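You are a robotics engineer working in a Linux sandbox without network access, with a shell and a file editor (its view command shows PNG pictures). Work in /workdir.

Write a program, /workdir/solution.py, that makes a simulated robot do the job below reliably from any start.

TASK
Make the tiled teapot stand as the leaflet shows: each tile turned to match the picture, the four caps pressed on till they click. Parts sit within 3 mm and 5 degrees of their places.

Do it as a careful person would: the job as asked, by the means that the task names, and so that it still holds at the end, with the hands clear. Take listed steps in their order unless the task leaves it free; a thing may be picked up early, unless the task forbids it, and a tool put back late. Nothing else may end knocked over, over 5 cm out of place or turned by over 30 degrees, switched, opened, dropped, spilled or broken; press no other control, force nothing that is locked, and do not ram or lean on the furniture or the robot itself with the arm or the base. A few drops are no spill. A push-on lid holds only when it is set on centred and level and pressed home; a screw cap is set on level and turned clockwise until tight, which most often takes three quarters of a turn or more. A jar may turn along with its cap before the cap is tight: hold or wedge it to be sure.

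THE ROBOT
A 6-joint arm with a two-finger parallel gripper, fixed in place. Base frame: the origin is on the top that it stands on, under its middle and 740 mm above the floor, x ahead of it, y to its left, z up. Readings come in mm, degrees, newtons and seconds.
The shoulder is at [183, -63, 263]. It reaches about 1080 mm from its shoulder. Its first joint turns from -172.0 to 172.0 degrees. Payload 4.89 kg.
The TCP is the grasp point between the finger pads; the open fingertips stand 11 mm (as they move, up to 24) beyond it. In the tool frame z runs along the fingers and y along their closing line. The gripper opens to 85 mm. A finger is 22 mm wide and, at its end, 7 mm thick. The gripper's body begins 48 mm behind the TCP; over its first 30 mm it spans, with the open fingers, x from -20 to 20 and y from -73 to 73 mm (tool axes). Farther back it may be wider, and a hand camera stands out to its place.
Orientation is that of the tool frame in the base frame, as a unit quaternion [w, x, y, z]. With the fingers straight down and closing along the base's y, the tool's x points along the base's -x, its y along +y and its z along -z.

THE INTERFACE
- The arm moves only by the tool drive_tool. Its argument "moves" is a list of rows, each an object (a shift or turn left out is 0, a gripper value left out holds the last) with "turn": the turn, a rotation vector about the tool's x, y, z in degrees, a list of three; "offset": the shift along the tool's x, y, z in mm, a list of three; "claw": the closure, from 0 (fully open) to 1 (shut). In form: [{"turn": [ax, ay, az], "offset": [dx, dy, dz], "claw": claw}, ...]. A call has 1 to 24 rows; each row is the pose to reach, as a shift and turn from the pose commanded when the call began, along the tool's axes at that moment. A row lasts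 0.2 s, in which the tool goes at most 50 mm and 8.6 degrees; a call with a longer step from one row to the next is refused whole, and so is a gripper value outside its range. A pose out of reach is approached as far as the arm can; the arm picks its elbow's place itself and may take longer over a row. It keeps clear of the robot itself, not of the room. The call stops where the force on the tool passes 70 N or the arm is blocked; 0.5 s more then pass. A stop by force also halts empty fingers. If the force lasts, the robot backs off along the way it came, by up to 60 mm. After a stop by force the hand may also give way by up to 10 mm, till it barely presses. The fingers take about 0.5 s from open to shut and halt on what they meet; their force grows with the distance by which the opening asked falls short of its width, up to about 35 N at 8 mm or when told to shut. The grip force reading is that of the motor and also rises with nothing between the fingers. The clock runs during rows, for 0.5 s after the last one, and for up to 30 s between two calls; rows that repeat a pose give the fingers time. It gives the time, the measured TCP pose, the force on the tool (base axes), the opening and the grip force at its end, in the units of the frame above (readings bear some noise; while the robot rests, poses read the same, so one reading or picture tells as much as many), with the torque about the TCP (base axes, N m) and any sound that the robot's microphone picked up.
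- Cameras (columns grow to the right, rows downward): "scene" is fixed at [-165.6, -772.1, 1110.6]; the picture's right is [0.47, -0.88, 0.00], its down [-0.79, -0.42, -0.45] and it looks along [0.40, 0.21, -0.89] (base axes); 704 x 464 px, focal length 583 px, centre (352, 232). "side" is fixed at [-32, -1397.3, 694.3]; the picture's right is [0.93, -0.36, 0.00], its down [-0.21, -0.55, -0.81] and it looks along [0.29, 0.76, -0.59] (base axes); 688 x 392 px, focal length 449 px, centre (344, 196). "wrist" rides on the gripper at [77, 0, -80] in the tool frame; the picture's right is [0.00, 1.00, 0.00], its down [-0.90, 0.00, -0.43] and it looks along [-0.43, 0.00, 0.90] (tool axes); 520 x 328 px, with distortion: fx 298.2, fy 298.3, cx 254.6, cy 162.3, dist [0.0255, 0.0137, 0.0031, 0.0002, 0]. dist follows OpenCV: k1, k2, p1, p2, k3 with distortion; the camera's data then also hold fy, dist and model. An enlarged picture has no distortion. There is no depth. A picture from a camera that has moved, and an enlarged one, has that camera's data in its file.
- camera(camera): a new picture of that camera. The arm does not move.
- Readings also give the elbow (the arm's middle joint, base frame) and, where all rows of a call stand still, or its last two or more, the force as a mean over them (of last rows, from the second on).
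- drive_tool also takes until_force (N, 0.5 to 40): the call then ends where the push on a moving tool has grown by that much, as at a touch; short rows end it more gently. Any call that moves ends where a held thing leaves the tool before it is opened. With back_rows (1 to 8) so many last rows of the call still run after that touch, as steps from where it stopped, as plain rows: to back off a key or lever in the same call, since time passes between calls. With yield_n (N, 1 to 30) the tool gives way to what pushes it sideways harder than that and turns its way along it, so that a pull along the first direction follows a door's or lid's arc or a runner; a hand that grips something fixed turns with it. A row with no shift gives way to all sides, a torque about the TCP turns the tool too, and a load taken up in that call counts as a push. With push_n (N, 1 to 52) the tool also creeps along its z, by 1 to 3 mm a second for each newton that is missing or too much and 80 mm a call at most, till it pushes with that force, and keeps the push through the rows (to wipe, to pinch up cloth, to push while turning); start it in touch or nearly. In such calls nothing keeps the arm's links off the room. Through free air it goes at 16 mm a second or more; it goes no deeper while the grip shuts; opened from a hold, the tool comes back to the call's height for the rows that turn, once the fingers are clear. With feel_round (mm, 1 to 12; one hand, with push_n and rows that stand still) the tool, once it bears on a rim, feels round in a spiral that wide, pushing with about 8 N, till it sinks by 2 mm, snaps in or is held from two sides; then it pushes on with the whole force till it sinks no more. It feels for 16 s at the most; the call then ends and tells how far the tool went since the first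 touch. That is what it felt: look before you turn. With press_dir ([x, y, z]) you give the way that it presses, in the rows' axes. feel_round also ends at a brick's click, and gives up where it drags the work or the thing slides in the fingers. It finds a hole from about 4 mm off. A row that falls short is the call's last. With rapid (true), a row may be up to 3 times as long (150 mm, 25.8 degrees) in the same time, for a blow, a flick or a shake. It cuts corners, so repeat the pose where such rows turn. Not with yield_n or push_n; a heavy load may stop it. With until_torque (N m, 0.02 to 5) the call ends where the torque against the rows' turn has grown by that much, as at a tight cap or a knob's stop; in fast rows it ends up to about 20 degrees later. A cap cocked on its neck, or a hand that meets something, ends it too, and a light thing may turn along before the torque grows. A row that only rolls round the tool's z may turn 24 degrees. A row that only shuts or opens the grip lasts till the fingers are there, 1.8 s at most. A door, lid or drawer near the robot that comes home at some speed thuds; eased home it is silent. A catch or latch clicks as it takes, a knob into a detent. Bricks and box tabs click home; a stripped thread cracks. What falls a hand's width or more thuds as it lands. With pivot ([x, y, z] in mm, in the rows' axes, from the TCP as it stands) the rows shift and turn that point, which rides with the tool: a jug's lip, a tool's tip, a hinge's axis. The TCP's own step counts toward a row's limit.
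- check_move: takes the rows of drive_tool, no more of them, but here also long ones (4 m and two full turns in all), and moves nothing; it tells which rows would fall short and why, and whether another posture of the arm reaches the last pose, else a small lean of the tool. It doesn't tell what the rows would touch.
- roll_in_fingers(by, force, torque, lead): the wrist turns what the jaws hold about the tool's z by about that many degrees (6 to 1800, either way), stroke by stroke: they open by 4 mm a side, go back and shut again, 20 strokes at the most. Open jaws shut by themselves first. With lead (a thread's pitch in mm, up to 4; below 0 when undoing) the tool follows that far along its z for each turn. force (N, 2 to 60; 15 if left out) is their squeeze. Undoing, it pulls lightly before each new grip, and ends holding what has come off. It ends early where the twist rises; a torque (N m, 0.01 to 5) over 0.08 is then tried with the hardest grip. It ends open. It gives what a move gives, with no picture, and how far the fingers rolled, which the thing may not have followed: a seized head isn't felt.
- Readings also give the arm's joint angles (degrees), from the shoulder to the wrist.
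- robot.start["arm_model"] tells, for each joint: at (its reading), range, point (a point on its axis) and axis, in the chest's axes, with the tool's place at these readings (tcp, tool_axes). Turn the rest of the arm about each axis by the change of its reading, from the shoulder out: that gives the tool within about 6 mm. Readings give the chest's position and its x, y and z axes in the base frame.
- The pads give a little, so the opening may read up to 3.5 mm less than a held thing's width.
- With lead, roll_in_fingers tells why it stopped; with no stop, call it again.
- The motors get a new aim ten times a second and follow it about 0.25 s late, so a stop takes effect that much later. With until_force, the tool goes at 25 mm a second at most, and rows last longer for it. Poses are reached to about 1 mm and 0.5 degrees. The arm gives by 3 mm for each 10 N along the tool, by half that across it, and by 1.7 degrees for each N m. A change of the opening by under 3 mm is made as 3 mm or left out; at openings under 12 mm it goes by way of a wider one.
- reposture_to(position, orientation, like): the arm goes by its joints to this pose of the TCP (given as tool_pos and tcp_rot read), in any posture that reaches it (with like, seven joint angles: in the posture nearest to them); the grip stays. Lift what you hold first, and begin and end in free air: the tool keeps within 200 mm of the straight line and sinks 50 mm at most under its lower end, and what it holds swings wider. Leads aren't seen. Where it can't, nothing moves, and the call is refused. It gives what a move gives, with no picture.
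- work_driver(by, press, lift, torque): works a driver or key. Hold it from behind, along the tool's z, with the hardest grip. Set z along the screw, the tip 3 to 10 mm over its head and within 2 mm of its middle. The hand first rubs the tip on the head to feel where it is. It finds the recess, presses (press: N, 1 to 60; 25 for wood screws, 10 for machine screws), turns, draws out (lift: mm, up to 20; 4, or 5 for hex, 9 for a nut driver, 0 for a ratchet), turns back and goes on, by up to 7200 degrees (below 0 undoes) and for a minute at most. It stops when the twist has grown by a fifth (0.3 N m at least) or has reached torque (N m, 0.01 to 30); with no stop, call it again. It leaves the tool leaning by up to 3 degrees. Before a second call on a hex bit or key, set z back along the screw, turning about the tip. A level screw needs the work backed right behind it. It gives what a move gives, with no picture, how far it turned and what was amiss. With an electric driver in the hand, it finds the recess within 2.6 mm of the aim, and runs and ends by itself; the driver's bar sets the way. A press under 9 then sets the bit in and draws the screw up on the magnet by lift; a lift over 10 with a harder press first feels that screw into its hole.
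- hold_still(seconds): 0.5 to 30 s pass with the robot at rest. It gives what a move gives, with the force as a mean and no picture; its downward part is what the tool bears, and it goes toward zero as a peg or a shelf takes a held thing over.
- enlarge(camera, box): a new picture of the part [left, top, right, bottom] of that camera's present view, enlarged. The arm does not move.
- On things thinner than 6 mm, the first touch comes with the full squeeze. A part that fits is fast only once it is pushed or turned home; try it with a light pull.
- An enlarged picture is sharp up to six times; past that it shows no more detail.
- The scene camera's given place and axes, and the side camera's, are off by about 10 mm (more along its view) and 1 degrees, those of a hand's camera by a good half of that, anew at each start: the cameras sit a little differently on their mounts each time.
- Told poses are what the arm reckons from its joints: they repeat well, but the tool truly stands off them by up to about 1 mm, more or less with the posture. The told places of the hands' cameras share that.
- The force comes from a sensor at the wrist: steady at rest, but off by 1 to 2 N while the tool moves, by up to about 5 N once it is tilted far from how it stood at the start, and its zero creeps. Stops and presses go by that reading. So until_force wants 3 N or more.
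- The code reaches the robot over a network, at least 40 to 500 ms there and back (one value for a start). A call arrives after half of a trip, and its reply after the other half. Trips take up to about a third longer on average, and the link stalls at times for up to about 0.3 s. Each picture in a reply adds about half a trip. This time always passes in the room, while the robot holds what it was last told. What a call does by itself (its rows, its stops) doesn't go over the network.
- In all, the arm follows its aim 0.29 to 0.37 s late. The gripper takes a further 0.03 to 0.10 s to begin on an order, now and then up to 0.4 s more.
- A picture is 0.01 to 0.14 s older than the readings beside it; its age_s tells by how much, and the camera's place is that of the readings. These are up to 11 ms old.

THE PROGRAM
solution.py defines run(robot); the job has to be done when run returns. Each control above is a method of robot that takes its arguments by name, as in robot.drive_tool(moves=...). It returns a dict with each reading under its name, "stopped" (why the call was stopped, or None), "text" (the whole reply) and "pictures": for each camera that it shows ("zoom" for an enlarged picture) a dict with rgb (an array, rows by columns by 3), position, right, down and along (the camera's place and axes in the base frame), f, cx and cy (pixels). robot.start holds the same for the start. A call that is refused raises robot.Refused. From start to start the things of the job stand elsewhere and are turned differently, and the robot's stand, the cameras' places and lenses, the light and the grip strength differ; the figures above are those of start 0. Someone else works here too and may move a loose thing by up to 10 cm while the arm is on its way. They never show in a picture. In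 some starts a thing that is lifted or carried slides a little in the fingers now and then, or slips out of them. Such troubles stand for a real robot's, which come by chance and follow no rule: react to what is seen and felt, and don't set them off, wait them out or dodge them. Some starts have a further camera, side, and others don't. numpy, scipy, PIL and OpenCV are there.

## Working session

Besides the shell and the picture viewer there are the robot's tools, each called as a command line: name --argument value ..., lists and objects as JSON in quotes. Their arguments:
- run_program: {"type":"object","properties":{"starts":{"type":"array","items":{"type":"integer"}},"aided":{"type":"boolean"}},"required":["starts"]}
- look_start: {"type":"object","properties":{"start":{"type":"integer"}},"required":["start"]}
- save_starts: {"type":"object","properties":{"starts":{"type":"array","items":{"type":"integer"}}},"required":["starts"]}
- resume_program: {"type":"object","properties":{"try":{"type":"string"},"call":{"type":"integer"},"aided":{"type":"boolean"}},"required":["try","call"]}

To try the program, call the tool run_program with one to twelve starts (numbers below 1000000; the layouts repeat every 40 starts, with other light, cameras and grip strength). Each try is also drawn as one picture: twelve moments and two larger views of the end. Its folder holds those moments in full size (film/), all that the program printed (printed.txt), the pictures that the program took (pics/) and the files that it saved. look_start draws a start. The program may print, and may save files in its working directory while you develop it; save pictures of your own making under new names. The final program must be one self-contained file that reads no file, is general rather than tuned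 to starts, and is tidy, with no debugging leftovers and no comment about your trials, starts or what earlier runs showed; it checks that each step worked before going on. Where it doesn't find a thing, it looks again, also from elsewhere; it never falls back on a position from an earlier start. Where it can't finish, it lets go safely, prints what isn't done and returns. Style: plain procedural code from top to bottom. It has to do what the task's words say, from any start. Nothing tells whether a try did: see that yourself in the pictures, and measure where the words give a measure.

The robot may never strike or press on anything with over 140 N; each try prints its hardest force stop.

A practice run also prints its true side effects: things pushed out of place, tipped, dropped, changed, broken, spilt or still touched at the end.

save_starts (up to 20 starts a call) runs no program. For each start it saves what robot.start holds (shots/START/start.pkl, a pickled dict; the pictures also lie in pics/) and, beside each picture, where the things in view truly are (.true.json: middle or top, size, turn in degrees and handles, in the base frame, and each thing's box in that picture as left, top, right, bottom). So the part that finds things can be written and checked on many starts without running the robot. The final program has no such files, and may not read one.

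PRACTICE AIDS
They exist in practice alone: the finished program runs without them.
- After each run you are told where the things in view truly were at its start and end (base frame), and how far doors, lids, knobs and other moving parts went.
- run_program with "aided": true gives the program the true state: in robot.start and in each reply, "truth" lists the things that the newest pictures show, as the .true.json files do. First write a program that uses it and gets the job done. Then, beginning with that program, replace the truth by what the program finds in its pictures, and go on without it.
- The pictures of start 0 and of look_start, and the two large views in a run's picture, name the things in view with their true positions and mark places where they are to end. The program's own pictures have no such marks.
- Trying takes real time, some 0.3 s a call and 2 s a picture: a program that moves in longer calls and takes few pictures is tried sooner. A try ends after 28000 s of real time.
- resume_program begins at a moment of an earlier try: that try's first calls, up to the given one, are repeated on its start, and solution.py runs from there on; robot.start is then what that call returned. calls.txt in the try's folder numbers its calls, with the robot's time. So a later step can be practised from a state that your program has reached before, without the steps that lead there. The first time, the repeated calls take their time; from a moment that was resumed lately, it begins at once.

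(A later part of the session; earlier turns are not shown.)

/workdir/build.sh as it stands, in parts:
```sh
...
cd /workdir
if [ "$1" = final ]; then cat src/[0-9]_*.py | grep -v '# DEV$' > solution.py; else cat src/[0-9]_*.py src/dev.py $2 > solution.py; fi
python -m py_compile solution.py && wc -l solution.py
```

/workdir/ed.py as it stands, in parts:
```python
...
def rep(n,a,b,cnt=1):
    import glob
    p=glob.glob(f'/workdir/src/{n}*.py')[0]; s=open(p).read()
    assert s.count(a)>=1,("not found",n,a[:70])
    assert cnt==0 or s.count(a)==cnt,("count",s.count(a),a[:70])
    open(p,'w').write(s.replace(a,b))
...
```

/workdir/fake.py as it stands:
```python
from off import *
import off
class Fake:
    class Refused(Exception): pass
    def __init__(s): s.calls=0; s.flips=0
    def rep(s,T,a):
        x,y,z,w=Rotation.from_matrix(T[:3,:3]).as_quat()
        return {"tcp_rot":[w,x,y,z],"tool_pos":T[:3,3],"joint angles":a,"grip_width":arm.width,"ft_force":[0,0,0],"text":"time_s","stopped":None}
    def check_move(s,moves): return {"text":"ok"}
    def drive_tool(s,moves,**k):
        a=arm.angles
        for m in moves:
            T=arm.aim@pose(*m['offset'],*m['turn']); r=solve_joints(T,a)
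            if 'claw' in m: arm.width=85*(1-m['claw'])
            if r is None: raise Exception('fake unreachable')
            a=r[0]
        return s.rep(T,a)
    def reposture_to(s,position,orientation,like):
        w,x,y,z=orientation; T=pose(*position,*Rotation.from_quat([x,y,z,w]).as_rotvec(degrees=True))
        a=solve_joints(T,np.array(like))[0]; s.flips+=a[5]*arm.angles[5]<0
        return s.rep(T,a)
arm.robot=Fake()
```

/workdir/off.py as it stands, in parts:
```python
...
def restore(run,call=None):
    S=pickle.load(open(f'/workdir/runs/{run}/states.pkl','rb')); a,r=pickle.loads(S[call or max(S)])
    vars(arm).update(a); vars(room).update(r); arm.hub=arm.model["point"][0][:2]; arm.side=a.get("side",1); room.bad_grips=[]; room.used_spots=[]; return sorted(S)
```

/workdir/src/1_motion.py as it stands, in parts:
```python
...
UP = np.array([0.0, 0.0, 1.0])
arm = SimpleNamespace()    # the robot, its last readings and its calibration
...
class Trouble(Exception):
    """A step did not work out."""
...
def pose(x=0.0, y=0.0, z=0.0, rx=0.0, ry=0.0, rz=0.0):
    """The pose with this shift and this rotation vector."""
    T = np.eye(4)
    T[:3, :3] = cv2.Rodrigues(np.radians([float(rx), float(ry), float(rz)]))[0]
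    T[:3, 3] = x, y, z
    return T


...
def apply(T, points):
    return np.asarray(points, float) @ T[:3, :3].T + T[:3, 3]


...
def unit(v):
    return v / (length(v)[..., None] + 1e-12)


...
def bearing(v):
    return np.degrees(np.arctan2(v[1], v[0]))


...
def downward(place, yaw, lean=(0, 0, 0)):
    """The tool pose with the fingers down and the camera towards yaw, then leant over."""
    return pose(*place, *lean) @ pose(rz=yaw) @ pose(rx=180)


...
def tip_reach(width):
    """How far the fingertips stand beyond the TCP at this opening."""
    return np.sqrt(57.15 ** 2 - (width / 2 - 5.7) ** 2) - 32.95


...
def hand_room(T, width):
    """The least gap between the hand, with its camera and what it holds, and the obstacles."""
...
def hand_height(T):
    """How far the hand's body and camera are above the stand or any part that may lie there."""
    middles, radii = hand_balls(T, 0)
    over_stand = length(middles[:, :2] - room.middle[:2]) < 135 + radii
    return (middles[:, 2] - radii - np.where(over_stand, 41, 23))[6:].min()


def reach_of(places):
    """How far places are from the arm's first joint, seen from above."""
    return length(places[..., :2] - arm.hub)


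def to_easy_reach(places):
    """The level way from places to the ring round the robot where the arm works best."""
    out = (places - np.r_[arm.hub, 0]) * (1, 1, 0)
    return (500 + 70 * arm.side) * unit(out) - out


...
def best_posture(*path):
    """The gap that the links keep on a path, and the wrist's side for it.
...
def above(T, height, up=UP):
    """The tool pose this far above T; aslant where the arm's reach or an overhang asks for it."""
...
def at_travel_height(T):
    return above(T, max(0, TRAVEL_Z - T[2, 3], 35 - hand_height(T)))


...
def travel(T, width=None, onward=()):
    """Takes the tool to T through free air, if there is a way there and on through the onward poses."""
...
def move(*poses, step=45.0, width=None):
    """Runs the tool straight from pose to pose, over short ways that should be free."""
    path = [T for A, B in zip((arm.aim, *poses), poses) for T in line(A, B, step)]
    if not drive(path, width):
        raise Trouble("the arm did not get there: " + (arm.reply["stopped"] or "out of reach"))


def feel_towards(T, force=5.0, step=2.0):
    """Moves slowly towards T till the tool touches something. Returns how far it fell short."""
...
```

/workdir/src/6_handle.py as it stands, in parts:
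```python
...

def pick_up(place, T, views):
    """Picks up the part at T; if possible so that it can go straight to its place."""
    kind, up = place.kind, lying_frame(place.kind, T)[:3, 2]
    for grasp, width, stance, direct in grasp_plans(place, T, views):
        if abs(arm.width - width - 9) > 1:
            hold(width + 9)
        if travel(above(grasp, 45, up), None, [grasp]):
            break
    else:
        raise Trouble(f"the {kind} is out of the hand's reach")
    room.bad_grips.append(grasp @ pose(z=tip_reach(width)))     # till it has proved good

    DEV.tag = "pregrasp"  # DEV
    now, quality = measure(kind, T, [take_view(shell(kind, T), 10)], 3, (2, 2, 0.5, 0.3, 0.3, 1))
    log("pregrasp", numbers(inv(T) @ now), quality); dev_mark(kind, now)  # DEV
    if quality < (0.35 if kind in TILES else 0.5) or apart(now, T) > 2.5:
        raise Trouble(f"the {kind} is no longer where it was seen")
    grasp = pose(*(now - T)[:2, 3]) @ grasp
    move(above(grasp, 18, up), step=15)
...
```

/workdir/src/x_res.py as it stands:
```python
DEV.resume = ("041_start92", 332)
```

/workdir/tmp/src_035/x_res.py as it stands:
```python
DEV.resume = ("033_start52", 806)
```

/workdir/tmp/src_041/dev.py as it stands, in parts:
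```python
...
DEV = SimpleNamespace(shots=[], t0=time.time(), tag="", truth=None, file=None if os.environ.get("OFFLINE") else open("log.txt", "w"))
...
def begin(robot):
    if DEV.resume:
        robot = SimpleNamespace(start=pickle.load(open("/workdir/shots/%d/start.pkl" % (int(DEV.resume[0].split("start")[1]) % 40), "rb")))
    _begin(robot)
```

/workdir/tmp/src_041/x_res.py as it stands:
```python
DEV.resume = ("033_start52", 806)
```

run_program --starts '[20,21,22,23,24,25,26,27,28,29]'

```text
start 20: the program ran to its end; ended at 2113 s after 1375 calls; force stops 0; side effects: none; picture: runs/043_start20/film.png
truly, at the start (base frame, mm): slate base middle [383.0, 41.0, 18.0], turned -45.0 degrees; flower tile middle [235.0, 183.0, 16.0], turned -113.0 degrees; border tile middle [44.0, 385.0, 7.0], turned 118.0 degrees; corner tile middle [254.0, 311.0, 16.0], turned -47.0 degrees; border tile middle [127.0, 354.0, 16.0], turned 115.0 degrees; corner tile middle [127.0, 184.0, 16.0], turned 47.0 degrees; border tile middle [351.0, 215.0, 14.0], turned -93.0 degrees; corner tile middle [175.0, 284.0, 16.0], turned 117.0 degrees; border tile middle [200.0, 397.0, 16.0], turned -175.0 degrees; corner tile middle [188.0, 123.0, 16.0], turned -133.0 degrees; frame rail middle [570.0, -186.0, 16.0], turned -40.0 degrees; frame rail middle [603.0, -146.0, 16.0], turned -40.0 degrees; frame rail middle [640.0, -103.0, 16.0], turned -40.0 degrees; frame rail middle [673.0, -63.0, 16.0], turned -40.0 degrees; corner cap middle [392.0, -217.0, 6.0], turned -118.0 degrees; corner cap middle [468.0, -256.0, 6.0], turned 150.0 degrees
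truly, at the end (base frame, mm): slate base middle [382.0, 41.0, 18.0], turned -45.0 degrees; flower tile middle [381.0, 41.0, 21.0], turned -135.0 degrees; border tile middle [415.0, 6.0, 21.0], turned 45.0 degrees; corner tile middle [381.0, -28.0, 21.0], turned 45.0 degrees; border tile middle [415.0, 76.0, 21.0], turned 135.0 degrees; corner tile middle [449.0, 41.0, 21.0], turned 135.0 degrees; border tile middle [347.0, 7.0, 21.0], turned -45.0 degrees; corner tile middle [380.0, 109.0, 21.0], turned -135.0 degrees; border tile middle [346.0, 75.0, 21.0], turned -135.0 degrees; corner tile middle [313.0, 40.0, 21.0], turned -45.0 degrees; frame rail middle [323.0, 99.0, 21.0], turned 45.0 degrees; frame rail middle [440.0, -17.0, 21.0], turned -135.0 degrees; frame rail middle [324.0, -17.0, 21.0], turned -45.0 degrees; frame rail middle [439.0, 99.0, 21.0], turned -45.0 degrees; corner cap middle [381.0, 157.0, 35.0], turned -13.0 degrees; corner cap middle [498.0, 41.0, 35.0], turned -78.0 degrees
The stand is finished.

start 21: the program ran to its end; ended at 2008 s after 1323 calls; force stops 0; side effects: none; picture: runs/043_start21/film.png
truly, at the start (base frame, mm): slate base middle [413.0, 70.0, 18.0], turned -24.0 degrees; flower tile middle [270.0, 229.0, 16.0], turned -146.0 degrees; border tile middle [68.0, 254.0, 16.0], turned 41.0 degrees; corner tile middle [258.0, 314.0, 16.0], turned -49.0 degrees; border tile middle [139.0, 338.0, 16.0], turned -93.0 degrees; corner tile middle [127.0, 191.0, 16.0], turned 45.0 degrees; border tile middle [345.0, 278.0, 16.0], turned 34.0 degrees; corner tile middle [193.0, 252.0, 16.0], turned 131.0 degrees; border tile middle [245.0, 399.0, 16.0], turned 55.0 degrees; corner tile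 middle [204.0, 126.0, 16.0], turned -153.0 degrees; frame rail middle [576.0, -196.0, 16.0], turned -48.0 degrees; frame rail middle [614.0, -161.0, 16.0], turned -48.0 degrees; frame rail middle [657.0, -123.0, 16.0], turned -48.0 degrees; frame rail middle [696.0, -89.0, 16.0], turned -48.0 degrees; corner cap middle [422.0, -236.0, 6.0], turned 165.0 degrees; corner cap middle [654.0, -335.0, 6.0], turned 133.0 degrees
truly, at the end (base frame, mm): slate base middle [413.0, 70.0, 18.0], turned -24.0 degrees; flower tile middle [412.0, 70.0, 21.0], turned -114.0 degrees; border tile middle [393.0, 26.0, 21.0], turned -24.0 degrees; corner tile middle [476.0, 94.0, 21.0], turned 156.0 degrees; border tile middle [457.0, 50.0, 21.0], turned 66.0 degrees; corner tile middle [349.0, 46.0, 21.0], turned -24.0 degrees; border tile middle [368.0, 90.0, 21.0], turned -114.0 degrees; corner tile middle [437.0, 7.0, 21.0], turned 66.0 degrees; border tile middle [433.0, 114.0, 21.0], turned 156.0 degrees; corner tile middle [389.0, 134.0, 21.0], turned -114.0 degrees; frame rail middle [487.0, 36.0, 21.0], turned 66.0 degrees; frame rail middle [337.0, 103.0, 21.0], turned 66.0 degrees; frame rail middle [446.0, 145.0, 21.0], turned -24.0 degrees; frame rail middle [379.0, -6.0, 21.0], turned 156.0 degrees; corner cap middle [304.0, 28.0, 35.0], turned 141.0 degrees; corner cap middle [521.0, 111.0, 35.0], turned 23.0 degrees
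A step failed: the arm did not get there: stopped in row 10: the held thing left the tool; the commanded pose is now the measured one.
A step failed: the arm did not get there: stopped in row 10: the held thing left the tool; the commanded pose is now the measured one.
A step failed: the arm stopped on its way: stopped in row 8: the held thing left the tool; the commanded pose is now the measured one.
The stand is finished.

start 22: the program ran to its end; ended at 1702 s after 1014 calls; force stops 0; side effects: none; picture: runs/043_start22/film.png
truly, at the start (base frame, mm): slate base middle [335.0, 79.0, 18.0], turned -36.0 degrees; flower tile middle [189.0, 282.0, 16.0], turned -121.0 degrees; border tile middle [-4.0, 315.0, 16.0], turned 43.0 degrees; corner tile middle [222.0, 378.0, 16.0], turned 131.0 degrees; border tile middle [44.0, 369.0, 16.0], turned -165.0 degrees; corner tile middle [56.0, 255.0, 16.0], turned 47.0 degrees; border tile middle [271.0, 316.0, 16.0], turned 56.0 degrees; corner tile middle [90.0, 316.0, 16.0], turned 135.0 degrees; border tile middle [76.0, 470.0, 14.0], turned -111.0 degrees; corner tile middle [133.0, 190.0, 16.0], turned 136.0 degrees; frame rail middle [517.0, -125.0, 16.0], turned -41.0 degrees; frame rail middle [551.0, -86.0, 16.0], turned -41.0 degrees; frame rail middle [588.0, -43.0, 16.0], turned -41.0 degrees; frame rail middle [623.0, -4.0, 16.0], turned -41.0 degrees; corner cap middle [349.0, -122.0, 6.0], turned -167.0 degrees; corner cap middle [437.0, -241.0, 6.0], turned 55.0 degrees
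truly, at the end (base frame, mm): 
A step failed: the fingers met something on their way round the border tile.
The stand is finished.

start 23: the program ran to its end; ended at 1229 s after 878 calls; force stops 0; side effects: none; picture: runs/043_start23/film.png
truly, at the start (base frame, mm): slate base middle [340.0, -550.0, 18.0], turned -88.0 degrees; flower tile middle [304.0, -371.0, 16.0], turned 18.0 degrees; border tile middle [220.0, -174.0, 16.0], turned -2.0 degrees; corner tile middle [400.0, -260.0, 16.0], turned -92.0 degrees; border tile middle [310.0, -135.0, 16.0], turned 28.0 degrees; corner tile middle [220.0, -260.0, 16.0], turned 2.0 degrees; border tile middle [400.0, -346.0, 16.0], turned 177.0 degrees; corner tile middle [296.0, -235.0, 16.0], turned -84.0 degrees; border tile middle [437.0, -159.0, 16.0], turned -144.0 degrees; corner tile middle [224.0, -371.0, 16.0], turned 7.0 degrees; frame rail middle [266.0, -826.0, 16.0], turned -93.0 degrees; frame rail middle [318.0, -829.0, 16.0], turned -93.0 degrees; frame rail middle [375.0, -832.0, 16.0], turned -93.0 degrees; frame rail middle [427.0, -835.0, 16.0], turned -93.0 degrees; corner cap middle [100.0, -770.0, 6.0], turned -62.0 degrees; corner cap middle [121.0, -887.0, 6.0], turned 9.0 degrees
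truly, at the end (base frame, mm): slate base middle [339.0, -550.0, 18.0], turned -88.0 degrees; flower tile middle [340.0, -550.0, 21.0], turned 2.0 degrees; border tile middle [342.0, -599.0, 21.0], turned 2.0 degrees; corner tile middle [386.0, -499.0, 21.0], turned -178.0 degrees; border tile middle [338.0, -501.0, 21.0], turned -178.0 degrees; corner tile middle [290.0, -503.0, 21.0], turned -88.0 degrees; border tile middle [291.0, -552.0, 21.0], turned -88.0 degrees; corner tile middle [294.0, -600.0, 21.0], turned 2.0 degrees; border tile middle [388.0, -548.0, 21.0], turned 92.0 degrees; corner tile middle [390.0, -597.0, 21.0], turned 92.0 degrees; frame rail middle [342.0, -632.0, 21.0], turned 2.0 degrees; frame rail middle [336.0, -468.0, 21.0], turned -178.0 degrees; frame rail middle [421.0, -546.0, 21.0], turned -88.0 degrees; frame rail middle [257.0, -553.0, 21.0], turned 92.0 degrees; corner cap middle [254.0, -471.0, 35.0], turned 151.0 degrees; corner cap middle [418.0, -465.0, 35.0], turned 41.0 degrees
A step failed: the corner tile is no longer where it was seen.
The stand is finished.

start 24: the program ran to its end; ended at 2090 s after 1217 calls; force stops 0; side effects: none; picture: runs/043_start24/film.png
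truly, at the start (base frame, mm): slate base middle [315.0, -530.0, 18.0], turned -87.0 degrees; flower tile middle [328.0, -360.0, 16.0], turned -20.0 degrees; border tile middle [220.0, -174.0, 16.0], turned -2.0 degrees; corner tile middle [389.0, -221.0, 16.0], turned 73.0 degrees; border tile middle [310.0, -174.0, 16.0], turned -86.0 degrees; corner tile middle [220.0, -260.0, 16.0], turned 2.0 degrees; border tile middle [416.0, -307.0, 16.0], turned 67.0 degrees; corner tile middle [310.0, -260.0, 16.0], turned 88.0 degrees; border tile middle [429.0, -141.0, 16.0], turned -171.0 degrees; corner tile middle [220.0, -346.0, 16.0], turned -178.0 degrees; frame rail middle [262.0, -837.0, 16.0], turned -89.0 degrees; frame rail middle [314.0, -837.0, 16.0], turned -89.0 degrees; frame rail middle [371.0, -836.0, 16.0], turned -89.0 degrees; frame rail middle [423.0, -836.0, 16.0], turned -89.0 degrees; corner cap middle [248.0, -985.0, 6.0], turned -1.0 degrees; corner cap middle [176.0, -916.0, 15.0], turned -31.0 degrees
truly, at the end (base frame, mm): slate base middle [315.0, -530.0, 18.0], turned -87.0 degrees; flower tile middle [315.0, -531.0, 21.0], turned 3.0 degrees; border tile middle [317.0, -579.0, 21.0], turned 3.0 degrees; corner tile middle [269.0, -581.0, 21.0], turned 3.0 degrees; border tile middle [363.0, -529.0, 21.0], turned 93.0 degrees; corner tile middle [365.0, -577.0, 21.0], turned 93.0 degrees; border tile middle [267.0, -533.0, 21.0], turned -87.0 degrees; corner tile middle [265.0, -484.0, 21.0], turned -87.0 degrees; border tile middle [313.0, -482.0, 21.0], turned -177.0 degrees; corner tile middle [361.0, -481.0, 21.0], turned -177.0 degrees; frame rail middle [319.0, -613.0, 21.0], turned -177.0 degrees; frame rail middle [311.0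, -448.0, 21.0], turned -177.0 degrees; frame rail middle [397.0, -527.0, 21.0], turned 93.0 degrees; frame rail middle [233.0, -535.0, 21.0], turned 93.0 degrees; corner cap middle [229.0, -452.0, 35.0], turned -44.0 degrees; corner cap middle [393.0, -445.0, 35.0], turned -88.0 degrees
A step failed: the arm did not get there: stopped in row 7: the held thing left the tool; the commanded pose is now the measured one.
A step failed: the rail is no longer where it was seen.
A step failed: the fingertips met something on the stand.
A step failed: no rail is to be found.
The stand is finished.

start 25: the program ran to its end; ended at 908 s after 578 calls; force stops 0; side effects: none; picture: runs/043_start25/film.png
truly, at the start (base frame, mm): slate base middle [334.0, -495.0, 18.0], turned -95.0 degrees; flower tile middle [316.0, -317.0, 16.0], turned -174.0 degrees; border tile middle [220.0, -124.0, 16.0], turned -2.0 degrees; corner tile middle [400.0, -210.0, 16.0], turned -92.0 degrees; border tile middle [327.0, -147.0, 16.0], turned 92.0 degrees; corner tile middle [220.0, -210.0, 16.0], turned 2.0 degrees; border tile middle [397.0, -338.0, 16.0], turned -25.0 degrees; corner tile middle [310.0, -210.0, 16.0], turned 88.0 degrees; border tile middle [459.0, -108.0, 14.0], turned -47.0 degrees; corner tile middle [238.0, -275.0, 16.0], turned 85.0 degrees; frame rail middle [373.0, -925.0, 16.0], turned 8.0 degrees; frame rail middle [361.0, -686.0, 16.0], turned 0.0 degrees; frame rail middle [386.0, -801.0, 16.0], turned -89.0 degrees; frame rail middle [438.0, -800.0, 16.0], turned -89.0 degrees; corner cap middle [199.0, -677.0, 15.0], turned -117.0 degrees; corner cap middle [61.0, -754.0, 6.0], turned -144.0 degrees
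truly, at the end (base frame, mm): slate base middle [334.0, -495.0, 18.0], turned -95.0 degrees; flower tile middle [316.0, -317.0, 16.0], turned -174.0 degrees; border tile middle [220.0, -124.0, 16.0], turned -2.0 degrees; corner tile middle [400.0, -210.0, 16.0], turned -92.0 degrees; border tile middle [327.0, -147.0, 16.0], turned 92.0 degrees; corner tile middle [220.0, -210.0, 16.0], turned 2.0 degrees; border tile middle [397.0, -338.0, 16.0], turned -25.0 degrees; corner tile middle [310.0, -210.0, 16.0], turned 88.0 degrees; border tile middle [459.0, -108.0, 14.0], turned -47.0 degrees; corner tile middle [238.0, -275.0, 16.0], turned 85.0 degrees; frame rail middle [373.0, -925.0, 16.0], turned 8.0 degrees; frame rail middle [327.0, -576.0, 21.0], turned -5.0 degrees; frame rail middle [386.0, -802.0, 16.0], turned -89.0 degrees; frame rail middle [438.0, -800.0, 16.0], turned -89.0 degrees; corner cap middle [199.0, -677.0, 15.0], turned -117.0 degrees; corner cap middle [61.0, -754.0, 6.0], turned -144.0 degrees
A step failed: the rail is out of the hand's reach.
A step failed: the rail is out of the hand's reach.
A step failed: the rail is out of the hand's reach.
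A step failed: the rail is out of the hand's reach.
A step failed: the rail is out of the hand's reach.
A step failed: the rail is out of the hand's reach.
A step failed: the rail is out of the hand's reach.
A step failed: the rail is out of the hand's reach.
A step failed: the rail is out of the hand's reach.
A step failed: the rail is out of the hand's reach.
A step failed: the rail is out of the hand's reach.
A step failed: the rail is out of the hand's reach.
A step failed: the rail is out of the hand's reach.
A step failed: the rail is out of the hand's reach.
A step failed: the rail is out of the hand's reach.
A step failed: the rail is out of the hand's reach.
A step failed: the rail is out of the hand's reach.
Not done: rail, flower tile, border tile, border tile, border tile, border tile, corner tile, corner tile, corner tile, corner tile, rail, rail, cap, cap, cap, cap

start 26: the program ran to its end; ended at 1260 s after 920 calls; force stops 0; side effects: none; picture: runs/043_start26/film.png
truly, at the start (base frame, mm): slate base middle [282.0, -541.0, 18.0], turned -80.0 degrees; flower tile middle [310.0, -346.0, 16.0], turned -87.0 degrees; border tile middle [220.0, -174.0, 16.0], turned -2.0 degrees; corner tile middle [400.0, -260.0, 16.0], turned -92.0 degrees; border tile middle [296.0, -171.0, 16.0], turned -54.0 degrees; corner tile middle [220.0, -260.0, 16.0], turned 2.0 degrees; border tile middle [388.0, -358.0, 16.0], turned -179.0 degrees; corner tile middle [310.0, -260.0, 16.0], turned 88.0 degrees; border tile middle [438.0, -150.0, 16.0], turned -127.0 degrees; corner tile middle [237.0, -387.0, 16.0], turned 5.0 degrees; frame rail middle [273.0, -842.0, 16.0], turned -88.0 degrees; frame rail middle [331.0, -981.0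, 15.0], turned 84.0 degrees; frame rail middle [382.0, -839.0, 16.0], turned -88.0 degrees; frame rail middle [434.0, -837.0, 16.0], turned -88.0 degrees; corner cap middle [223.0, -715.0, 15.0], turned 137.0 degrees; corner cap middle [188.0, -892.0, 15.0], turned 163.0 degrees
truly, at the end (base frame, mm): slate base middle [282.0, -541.0, 18.0], turned -80.0 degrees; flower tile middle [281.0, -542.0, 21.0], turned -81.0 degrees; border tile middle [234.0, -549.0, 21.0], turned -80.0 degrees; corner tile middle [321.0, -486.0, 21.0], turned -171.0 degrees; border tile middle [329.0, -533.0, 21.0], turned 99.0 degrees; corner tile middle [227.0, -502.0, 21.0], turned -81.0 degrees; border tile middle [290.0, -590.0, 21.0], turned 9.0 degrees; corner tile middle [243.0, -598.0, 21.0], turned 10.0 degrees; border tile middle [274.0, -494.0, 21.0], turned -171.0 degrees; corner tile middle [338.0, -581.0, 21.0], turned 100.0 degrees; frame rail middle [268.0, -460.0, 21.0], turned -170.0 degrees; frame rail middle [295.0, -622.0, 21.0], turned -170.0 degrees; frame rail middle [363.0, -528.0, 21.0], turned 100.0 degrees; frame rail middle [201.0, -555.0, 21.0], turned -80.0 degrees; corner cap middle [376.0, -608.0, 35.0], turned -64.0 degrees; corner cap middle [187.0, -474.0, 35.0], turned 52.0 degrees
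A step failed: the arm stopped on its way: stopped in row 6: the held thing left the tool; the commanded pose is now the measured one.
A step failed: the rail does not sit in its place.
The stand is finished.

start 27: the program ran to its end; ended at 1568 s after 1055 calls; force stops 0; side effects: none; picture: runs/043_start27/film.png
truly, at the start (base frame, mm): slate base middle [298.0, -552.0, 18.0], turned -84.0 degrees; flower tile middle [326.0, -396.0, 14.0], turned -116.0 degrees; border tile middle [220.0, -174.0, 16.0], turned -2.0 degrees; corner tile middle [429.0, -237.0, 16.0], turned 26.0 degrees; border tile middle [323.0, -205.0, 16.0], turned 60.0 degrees; corner tile middle [220.0, -260.0, 16.0], turned 2.0 degrees; border tile middle [443.0, -327.0, 16.0], turned -110.0 degrees; corner tile middle [338.0, -282.0, 16.0], turned -83.0 degrees; border tile middle [430.0, -143.0, 16.0], turned 134.0 degrees; corner tile middle [240.0, -321.0, 16.0], turned 179.0 degrees; frame rail middle [262.0, -828.0, 16.0], turned -90.0 degrees; frame rail middle [300.0, -867.0, 16.0], turned 89.0 degrees; frame rail middle [371.0, -828.0, 16.0], turned -90.0 degrees; frame rail middle [423.0, -828.0, 16.0], turned -90.0 degrees; corner cap middle [123.0, -719.0, 6.0], turned -141.0 degrees; corner cap middle [177.0, -883.0, 15.0], turned -156.0 degrees
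truly, at the end (base frame, mm): slate base middle [298.0, -552.0, 18.0], turned -84.0 degrees; flower tile middle [298.0, -552.0, 21.0], turned -85.0 degrees; border tile middle [345.0, -547.0, 21.0], turned 95.0 degrees; corner tile middle [350.0, -595.0, 21.0], turned 95.0 degrees; border tile middle [303.0, -600.0, 21.0], turned 5.0 degrees; corner tile middle [255.0, -605.0, 21.0], turned 5.0 degrees; border tile middle [250.0, -556.0, 21.0], turned -84.0 degrees; corner tile middle [341.0, -499.0, 21.0], turned -175.0 degrees; border tile middle [293.0, -504.0, 21.0], turned -175.0 degrees; corner tile middle [245.0, -508.0, 21.0], turned -85.0 degrees; frame rail middle [306.0, -634.0, 21.0], turned 6.0 degrees; frame rail middle [290.0, -470.0, 21.0], turned 6.0 degrees; frame rail middle [380.0, -543.0, 21.0], turned -84.0 degrees; frame rail middle [216.0, -560.0, 21.0], turned -84.0 degrees; corner cap middle [208.0, -478.0, 35.0], turned 150.0 degrees; corner cap middle [224.0, -641.0, 35.0], turned 164.0 degrees
A step failed: the arm stopped on its way: stopped in row 13: the held thing left the tool; the commanded pose is now the measured one.
A step failed: the border tile is no longer where it was seen.
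A step failed: the fingers met something on their way round the corner tile.
A step failed: the arm did not get there: stopped in row 5: the held thing left the tool; the commanded pose is now the measured one.
A step failed: the fingers met something on their way round the corner tile.
A step failed: the fingers met something on their way round the corner tile.
The stand is finished.

start 28: the program ran to its end; ended at 1412 s after 804 calls; force stops 0; side effects: none; picture: runs/043_start28/film.png
truly, at the start (base frame, mm): slate base middle [342.0, -548.0, 18.0], turned -87.0 degrees; flower tile middle [329.0, -342.0, 16.0], turned 76.0 degrees; border tile middle [219.0, -166.0, 16.0], turned 0.0 degrees; corner tile middle [375.0, -212.0, 16.0], turned 179.0 degrees; border tile middle [309.0, -162.0, 16.0], turned -84.0 degrees; corner tile middle [223.0, -252.0, 16.0], turned 4.0 degrees; border tile middle [426.0, -337.0, 16.0], turned 20.0 degrees; corner tile middle [313.0, -248.0, 16.0], turned 90.0 degrees; border tile middle [423.0, -132.0, 16.0], turned -48.0 degrees; corner tile middle [227.0, -338.0, 16.0], turned -176.0 degrees; frame rail middle [265.0, -823.0, 16.0], turned -91.0 degrees; frame rail middle [317.0, -824.0, 16.0], turned -91.0 degrees; frame rail middle [374.0, -825.0, 16.0], turned -91.0 degrees; frame rail middle [426.0, -826.0, 16.0], turned -91.0 degrees; corner cap middle [125.0, -712.0, 6.0], turned -32.0 degrees; corner cap middle [140.0, -986.0, 6.0], turned -144.0 degrees
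truly, at the end (base frame, mm): slate base middle [342.0, -548.0, 18.0], turned -87.0 degrees; flower tile middle [342.0, -549.0, 21.0], turned 94.0 degrees; border tile middle [339.0, -500.0, 21.0], turned -176.0 degrees; corner tile middle [291.0, -503.0, 21.0], turned -86.0 degrees; border tile middle [294.0, -551.0, 21.0], turned -86.0 degrees; corner tile middle [393.0, -593.0, 21.0], turned 94.0 degrees; border tile middle [345.0, -597.0, 21.0], turned 4.0 degrees; corner tile middle [387.0, -496.0, 21.0], turned -176.0 degrees; border tile middle [390.0, -545.0, 21.0], turned 94.0 degrees; corner tile middle [297.0, -599.0, 21.0], turned 4.0 degrees; frame rail middle [337.0, -466.0, 21.0], turned -176.0 degrees; frame rail middle [347.0, -631.0, 21.0], turned -176.0 degrees; frame rail middle [260.0, -553.0, 21.0], turned -86.0 degrees; frame rail middle [424.0, -543.0, 21.0], turned -86.0 degrees; corner cap middle [429.0, -625.0, 35.0], turned 106.0 degrees; corner cap middle [265.0, -635.0, 35.0], turned 99.0 degrees
The stand is finished.

start 29: the program ran to its end; ended at 3023 s after 1906 calls; force stops 0; side effects: none; picture: runs/043_start29/film.png
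truly, at the start (base frame, mm): slate base middle [332.0, 70.0, 18.0], turned -38.0 degrees; flower tile middle [197.0, 236.0, 16.0], turned -102.0 degrees; border tile middle [0.0, 317.0, 16.0], turned 41.0 degrees; corner tile middle [190.0, 378.0, 16.0], turned -49.0 degrees; border tile middle [64.0, 406.0, 16.0], turned -46.0 degrees; corner tile middle [60.0, 254.0, 16.0], turned 45.0 degrees; border tile middle [241.0, 331.0, 16.0], turned 124.0 degrees; corner tile middle [106.0, 319.0, 16.0], turned -71.0 degrees; border tile middle [133.0, 495.0, 16.0], turned 102.0 degrees; corner tile middle [147.0, 175.0, 16.0], turned 121.0 degrees; frame rail middle [495.0, -127.0, 16.0], turned -45.0 degrees; frame rail middle [578.0, -145.0, 16.0], turned -49.0 degrees; frame rail middle [572.0, -50.0, 16.0], turned -45.0 degrees; frame rail middle [609.0, -13.0, 16.0], turned -45.0 degrees; corner cap middle [281.0, -169.0, 6.0], turned 171.0 degrees; corner cap middle [504.0, -322.0, 6.0], turned 124.0 degrees
truly, at the end (base frame, mm): 
A step failed: the rail does not lie flat in its place.
A step failed: the base is no longer where it was seen.
A step failed: the rail has slid in the fingers.
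A step failed: the base is no longer where it was seen.
A step failed: the arm was in its own way.
A step failed: the cap has slid in the fingers.
A step failed: the cap has slid in the fingers.
A step failed: the cap has slid in the fingers.
The stand is finished.
```

```bash
cd /workdir; ./lg 043_start25 90 480 170 | grep -v placed | head -70; grep "check:" runs/043_start25/log.txt | tail -3 | cut -c1-200
```

```text
[ 96| 23] calibrated [ 334.55 -494.81 0. 0. 0. -5.31] 0.86 [ 1.75 -0.52 14.8 -0.25 -0.73 0.32] 12
[ 96| 23] calibrated [ 334.44 -494.87 0. 0. 0. -5.3 ] 0.91 [ 1.73 -0.5 14.8 -0.25 -0.73 0.32] 4
[ 96| 23] ===== rail [ 0. -82.] call 72
[ 124| 24] examine rail [ 376.83 -925.1 14. ] 0.99 [(0.99, 0)]
[ 127| 26] -> [ 373.02 -924.53 16.18] yaw 8.2 tilt 0.0 q 0.96 
[ 127| 26] TROUBLE the rail is out of the hand's reach
[ 127| 26] ===== rail [ 0. -82.] call 79
[ 131| 27] examine rail [ 373.02 -924.53 16.18] 2.0 [(0.98, 4)]
[ 133| 29] -> [ 373.13 -924.4 16.44] yaw 8.04 tilt 0.0 q 0.99 
[ 133| 29] TROUBLE the rail is out of the hand's reach
[ 133| 29] ===== rail [ 0. -82.] call 86
[ 139| 30] base check [-0.08 0.02 0.01] 0.92
[ 153| 33] examine rail [ 373.13 -924.4 16.44] 2.0 [(0.99, 4), (0.65, 96), (0.65, 80)]
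[ 165| 35] -> [ 373.24 -924.31 9.78] yaw 8.14 tilt 180.0 q 0.82 
[ 165| 35] TROUBLE the rail is out of the hand's reach
[ 165| 35] ===== rail [ 0. -82.] call 104
[ 179| 36] base check [0.17 0.22 0.01] 0.96
[ 193| 39] examine rail [ 386.53 -805.74 14. ] 0.96 [(0.95, 4), (0.92, 119), (0.88, 50)]
[ 196| 41] -> [ 386.28 -801.42 16.38] yaw 91.37 tilt 180.0 q 0.94 
[ 207| 42] examine rail [ 363.38 -687.22 14. ] 0.96 [(0.97, 0)]
[ 209| 44] -> [ 360.41 -686. 16.33] yaw -0.06 tilt 0.0 q 0.85 
[ 209| 44] plan cost 208.62 yaw -0.06 lean 0.0 stance [0. 0. 0.] True room 71.11
[ 222| 45] pregrasp [ 0.12 0.08 0.14 -0.04 0.22 0.3 ] 0.79
[ 226| 45] gripped 18.0 of 18.0 force [0.2 0.7 0.2] [ 0.49 -0.54 -0.46 0.11 -0. -0.29]
[ 229| 46] held [-0.01 -0.21 -0.02] [ 0.05 -0.04 0.01] at [-23.31 -0.04 19.43] q 0.94 w 18.0 
[ 232| 47] base check [ 0.06 0.13 -0.07] 0.95
[ 235| 48] held [ 0.01 -0.07 -0.02] [-0.14 0.01 0. ] at [-23.45 -0.03 19.43] q 0.92 w 18.0 
[ 237| 48] lined up 0 [ 0.01 -0.06 0. 0.22]
[ 241| 48] lowered [ 0.1 -0.11 0.47 0.08 0.52 0.09] F [-1.1 1.1 3. ] [-0.03, 0.11, -0.03]
[ 249| 48] rail top 28.08 0.08 [-0.4 0.1 0.7]
[ 255| 48] rail top 28.18 0.18 [-0.6 0.3 0. ]
[ 259| 49] base check [-0.13 0.07 0.03] 0.87
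[ 269| 50] ===== rail [ 0. 82.] call 166
[ 273| 51] examine rail [ 438.53 -801.74 14. ] 0.96 [(0.96, 52), (0.96, 2)]
[ 276| 53] -> [ 437.84 -800.39 16.83] yaw 91.55 tilt 180.0 q 0.96 
[ 282| 54] examine rail [ 276.67 -199.66 14. ] 0.71 [(0.66, 14)]
[ 285| 56] -> [ 281.61 -214.17 8.6 ] yaw 45.29 tilt 90.05 q 0.12 
[ 288| 57] examine rail [ 181.6 -167.72 14. ] 0.65 [(0.65, 4)]
[ 291| 59] -> [ 178.33 -178.53 32.35] yaw 89.7 tilt 0.0 q 0.26 
[ 299| 60] examine rail [ 181.6 -167.72 14. ] 0.65 [(0.66, 3)]
[ 301| 62] -> [ 180.01 -170.71 5.59] yaw 90.04 tilt 34.85 q 0.49 
[ 308| 63] examine rail [ 181.6 -167.72 14. ] 0.65 [(0.66, 4)]
[ 311| 65] -> [ 177.8 -172.62 10.06] yaw 90.19 tilt 89.94 q 0.36 
[ 314| 66] examine rail [ 183.09 -183.49 14. ] 0.65 [(0.64, 12), (0.61, 103)]
[ 316| 68] -> [ 175.17 -182.2 38.44] yaw 89.6 tilt 0.0 q 0.26 
[ 325| 69] examine rail [ 183.09 -183.49 14. ] 0.65 [(0.66, 2)]
[ 336| 71] -> [ 187.22 -193.65 29.99] yaw 90.63 tilt 177.56 q 0.54 
[ 345| 72] examine rail [ 183.09 -183.49 14. ] 0.65 [(0.64, 28)]
[ 348| 74] -> [ 181.91 -213.05 9.94] yaw 90.03 tilt 34.93 q 0.47 
[ 354| 75] examine rail [ 276.83 -929.1 14. ] 0.64 [(0.98, 94)]
[ 356| 77] -> [ 373.33 -924.38 16.56] yaw 7.89 tilt 0.0 q 0.99 
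[ 356| 77] TROUBLE the rail is out of the hand's reach
[ 356| 77] ===== rail [ 0. 82.] call 233
[ 359| 78] examine rail [ 373.33 -924.38 16.56] 2.0 [(0.98, 4)]
[ 362| 80] -> [ 373.16 -924.41 16.27] yaw 8.06 tilt 0.0 q 0.98 
[ 362| 80] TROUBLE the rail is out of the hand's reach
[ 362| 80] ===== rail [ 0. 82.] call 240
[ 367| 81] base check [-0.01 0.18 0.07] 0.85
[ 381| 84] examine rail [ 373.16 -924.41 16.27] 2.0 [(0.99, 2), (0.66, 80), (0.61, 98)]
[ 392| 86] -> [ 373.15 -924.33 9.58] yaw 8.12 tilt 180.0 q 0.76 
[ 392| 86] TROUBLE the rail is out of the hand's reach
[ 392| 86] ===== rail [ 0. 82.] call 258
[ 406| 87] base check [0.03 0.05 0.05] 0.99
[ 420| 90] examine rail [ 241.09 -239.49 14. ] 0.62 [(0.68, 47)]
[ 422| 92] -> [ 280.73 -214.01 11.98] yaw 49.5 tilt 180.0 q 0.14 
[ 427| 93] examine rail [ 200.26 -765.83 14. ] 0.62 [(0.6, 4)]
[ 429| 95] -> [ 194.3 -770.13 14.71] yaw 92.64 tilt 35.17 q 0.31 
[ 433| 96] examine rail [ 441.39 -754.29 14. ] 0.61 [(0.89, 48), (0.75, 70)]
[ 436| 98] -> [ 437.85 -800.05 17.07] yaw 91.53 tilt 180.0 q 0.94 
```

View /workdir/runs/043_start25/film.png

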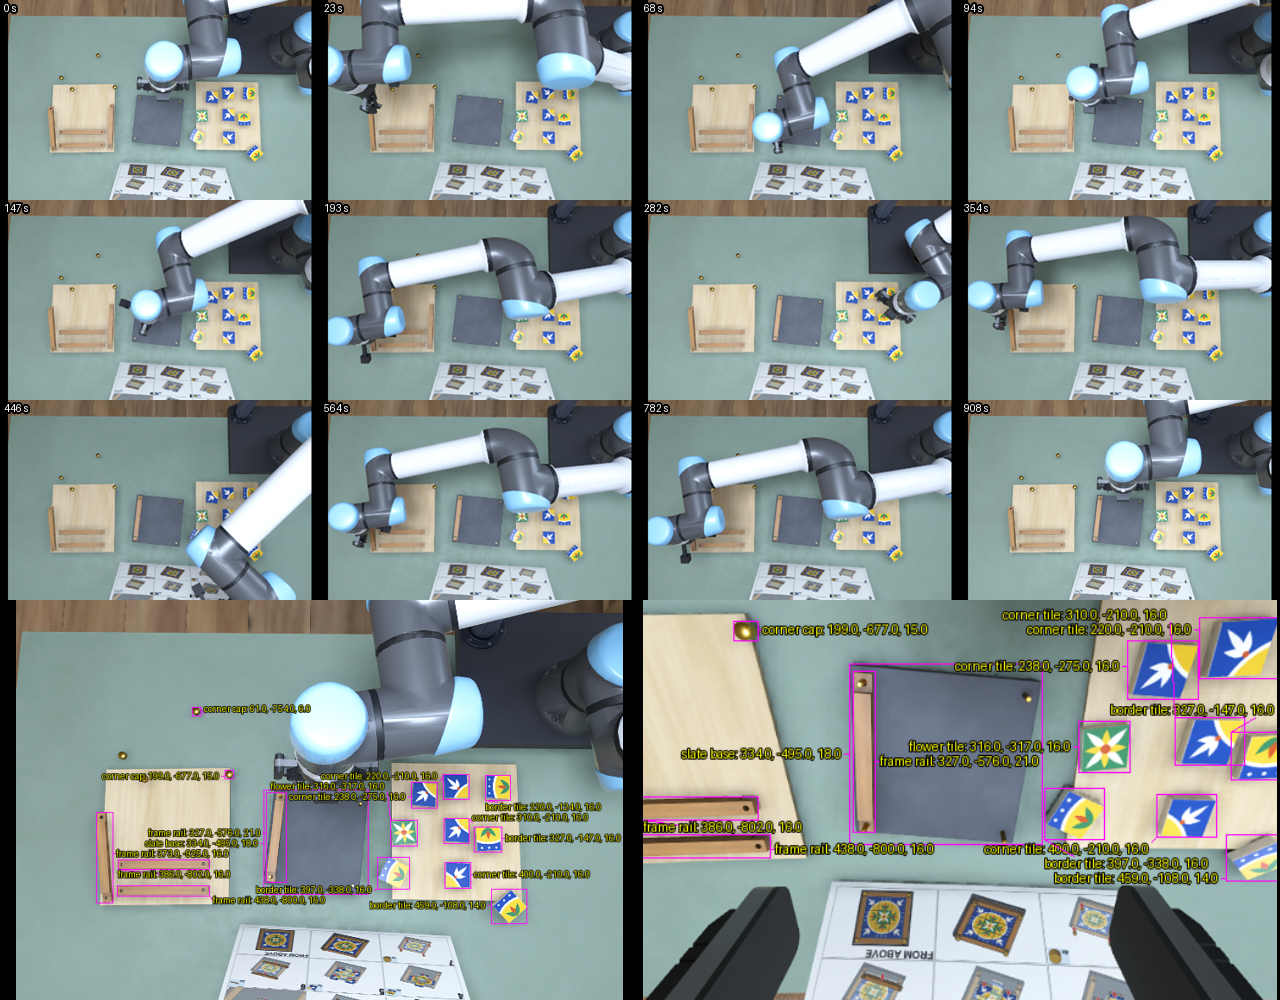

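```bash
cd /workdir && python - <<'E'
from ed import *
rep(6,'''def pick_up(place, T, views):''','''def rake_in(T):
    """Draws the nearer end of a rail at T, which lies crosswise and too far out, towards the robot."""
    point = min(apply(T, [(-70, 0, 0), (70, 0, 0)]), key=reach_of)
    way = unit(np.cross(T[:3, 0], UP))
    way *= np.sign(way @ to_easy_reach(point))
    start = downward(point - 32 * way + 1.5 * UP, bearing(-way), 30 * np.cross(UP, way)) @ pose(z=-tip_reach(0))
    end = pose(*70 * way) @ start
    if travel(above(start, 35), 0, [start, end]):
        if feel_towards(start, step=3) < 1:
            feel_towards(end, 8, 4)
        move(arm.aim @ pose(3), arm.aim @ pose(3, 0, -35))


def pick_up(place, T, views):''')
rep(6,'''    else:
        raise Trouble(f"the {kind} is out of the hand's reach")''','''    else:
        if kind == "rail" and reach_of(T[:3, 3]) > 850:
            rake_in(T)
        raise Trouble(f"the {kind} is out of the hand's reach")''')
s=open('src/dev.py').read()
s=s.replace('''"/workdir/shots/%d/start.pkl" % (int(DEV.resume[0].split("start")[1]) % 40)''','''"/workdir/shots/0/start.pkl"''')
open('src/dev.py','w').write(s)
E
echo 'DEV.resume = ("043_start25", 72)' > src/x_res.py; ./build.sh dev src/x_res.py
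for r in 24 26 29; do echo "--- $r"; grep  "TROUBLE" runs/043_start$r/log.txt | cut -c1-80; done
```

```text
1902 solution.py
--- 24
[ 764|111] TROUBLE the arm did not get there: stopped in row 7: the held thing l
[1063|155] TROUBLE the rail is no longer where it was seen
[1183|165] TROUBLE the fingertips met something on the stand
[1409|208] TROUBLE no rail is to be found
--- 26
[ 206| 38] TROUBLE the arm stopped on its way: stopped in row 6: the held thing 
[ 334| 58] TROUBLE the rail does not sit in its place
--- 29
[1171|146] TROUBLE the rail does not lie flat in its place
[1273|170] TROUBLE the base is no longer where it was seen
[1571|212] TROUBLE the rail has slid in the fingers
[1939|265] TROUBLE the base is no longer where it was seen
[2005|267] TROUBLE the arm was in its own way
[2510|340] TROUBLE the cap has slid in the fingers
[2588|350] TROUBLE the cap has slid in the fingers
[2666|363] TROUBLE the cap has slid in the fingers
```

resume_program --try "043_start25" --call 72 --aided true

```text
start 25: the program ran to its end; ended at 1028 s after 594 calls; force stops 0; side effects: none; picture: runs/044_start25/film.png
truly, at the start (base frame, mm): slate base middle [334.0, -495.0, 18.0], turned -95.0 degrees; flower tile middle [316.0, -317.0, 16.0], turned -174.0 degrees; border tile middle [220.0, -124.0, 16.0], turned -2.0 degrees; corner tile middle [400.0, -210.0, 16.0], turned -92.0 degrees; border tile middle [327.0, -147.0, 16.0], turned 92.0 degrees; corner tile middle [220.0, -210.0, 16.0], turned 2.0 degrees; border tile middle [397.0, -338.0, 16.0], turned -25.0 degrees; corner tile middle [310.0, -210.0, 16.0], turned 88.0 degrees; border tile middle [459.0, -108.0, 14.0], turned -47.0 degrees; corner tile middle [238.0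, -275.0, 16.0], turned 85.0 degrees; frame rail middle [373.0, -925.0, 16.0], turned 8.0 degrees; frame rail middle [361.0, -686.0, 16.0], turned 0.0 degrees; frame rail middle [386.0, -801.0, 16.0], turned -89.0 degrees; frame rail middle [438.0, -800.0, 16.0], turned -89.0 degrees; corner cap middle [199.0, -677.0, 15.0], turned -117.0 degrees; corner cap middle [61.0, -754.0, 6.0], turned -144.0 degrees
truly, at the end (base frame, mm): slate base middle [334.0, -495.0, 18.0], turned -95.0 degrees; flower tile middle [316.0, -317.0, 16.0], turned -174.0 degrees; border tile middle [220.0, -124.0, 16.0], turned -2.0 degrees; corner tile middle [400.0, -210.0, 16.0], turned -92.0 degrees; border tile middle [327.0, -147.0, 16.0], turned 92.0 degrees; corner tile middle [220.0, -210.0, 16.0], turned 2.0 degrees; border tile middle [397.0, -338.0, 16.0], turned -25.0 degrees; corner tile middle [310.0, -210.0, 16.0], turned 88.0 degrees; border tile middle [459.0, -108.0, 14.0], turned -47.0 degrees; corner tile middle [238.0, -275.0, 16.0], turned 85.0 degrees; frame rail middle [373.0, -925.0, 16.0], turned 8.0 degrees; frame rail middle [327.0, -576.0, 21.0], turned -5.0 degrees; frame rail middle [385.0, -802.0, 16.0], turned -90.0 degrees; frame rail middle [438.0, -800.0, 16.0], turned -89.0 degrees; corner cap middle [199.0, -677.0, 15.0], turned -117.0 degrees; corner cap middle [61.0, -754.0, 6.0], turned -144.0 degrees
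A step failed: the rail is out of the hand's reach.
A step failed: the rail is out of the hand's reach.
A step failed: the rail is out of the hand's reach.
A step failed: the rail is out of the hand's reach.
A step failed: the rail is out of the hand's reach.
A step failed: the rail is out of the hand's reach.
A step failed: the rail is out of the hand's reach.
A step failed: the rail is out of the hand's reach.
A step failed: the rail is out of the hand's reach.
A step failed: the rail is out of the hand's reach.
A step failed: the rail is out of the hand's reach.
A step failed: the rail is out of the hand's reach.
A step failed: the rail is out of the hand's reach.
A step failed: the rail is out of the hand's reach.
A step failed: the rail is out of the hand's reach.
A step failed: the rail is out of the hand's reach.
A step failed: the rail is out of the hand's reach.
Not done: rail, flower tile, border tile, border tile, border tile, border tile, corner tile, corner tile, corner tile, corner tile, rail, rail, cap, cap, cap, cap
```

```bash
cd /workdir && head -12 runs/044_start25/log.txt | cut -c1-200; cat > t17.py <<'E'
from fake import *
restore('043_start25',79); arm.robot=Fake()
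T=pose(373,-924.5,16.2,rz=8)
point = min(apply(T, [(-70, 0, 0), (70, 0, 0)]), key=reach_of)
way = unit(np.cross(T[:3, 0], UP)); way *= np.sign(way @ to_easy_reach(point))
start = downward(point - 32 * way + 1.5 * UP, bearing(-way), 30 * np.cross(UP, way)) @ pose(z=-tip_reach(0))
end = pose(*70 * way) @ start
print(point,way,start,best_posture(start),best_posture(end),hand_room(start,85),hand_height(start),best_posture(at_travel_height(above(start,35))))
print(travel(above(start, 35), 0, [start, end]))
E
python t17.py
```

```text
[  98|  0] ===== rail [  0. -82.] call 73
[ 102|  1] examine rail [ 376.83 -925.1    14.  ] 0.99 [(0.99, 0)]
[ 104|  3]    lies [(0, 0.97, 551), (90, 0.64, 366), (90, 0.62, 360), (180, 0.61, 352), (35, 0.47, 276), (35, 0.46, 264)]
[ 104|  3]    -> [ 373.42 -924.63   16.18] yaw 8.04 tilt 0.0 q 0.97 | truth off [0.4 0.4 0.2] yaw 8.0 tilt 0
[ 104|  3] TROUBLE the rail is out of the hand's reach
[ 104|  3] ===== rail [  0. -82.] call 80
[ 107|  4] examine rail [ 373.42 -924.63   16.18] 2.0 [(0.98, 4)]
[ 110|  6]    lies [(0, 0.98, 558), (90, 0.64, 369), (90, 0.63, 361), (180, 0.61, 352), (35, 0.47, 271), (35, 0.45, 259)]
[ 110|  6]    -> [ 372.97 -924.36   16.4 ] yaw 8.12 tilt 0.0 q 0.98 | truth off [-0.   0.6  0.4] yaw 8.0 tilt 0
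[ 110|  6] TROUBLE the rail is out of the hand's reach
[ 110|  6] ===== rail [  0. -82.] call 87
[ 115|  7] base check [-0.15  0.07  0.05] 0.87
[ 303.68 -934.24   16.2 ] [-0.14  0.99 -0.  ] [[   0.12   -0.99    0.07  306.47]
 [  -0.86   -0.14   -0.5  -954.09]
 [   0.5     0.     -0.87   38.41]
 [   0.      0.      0.      1.  ]] (np.float64(-18.45401770725431), 1) (np.float64(-17.867956925360886), 1) 298.3523806703957 50.56870673434254 (np.float64(-18.454000724273527), 1)
False
```

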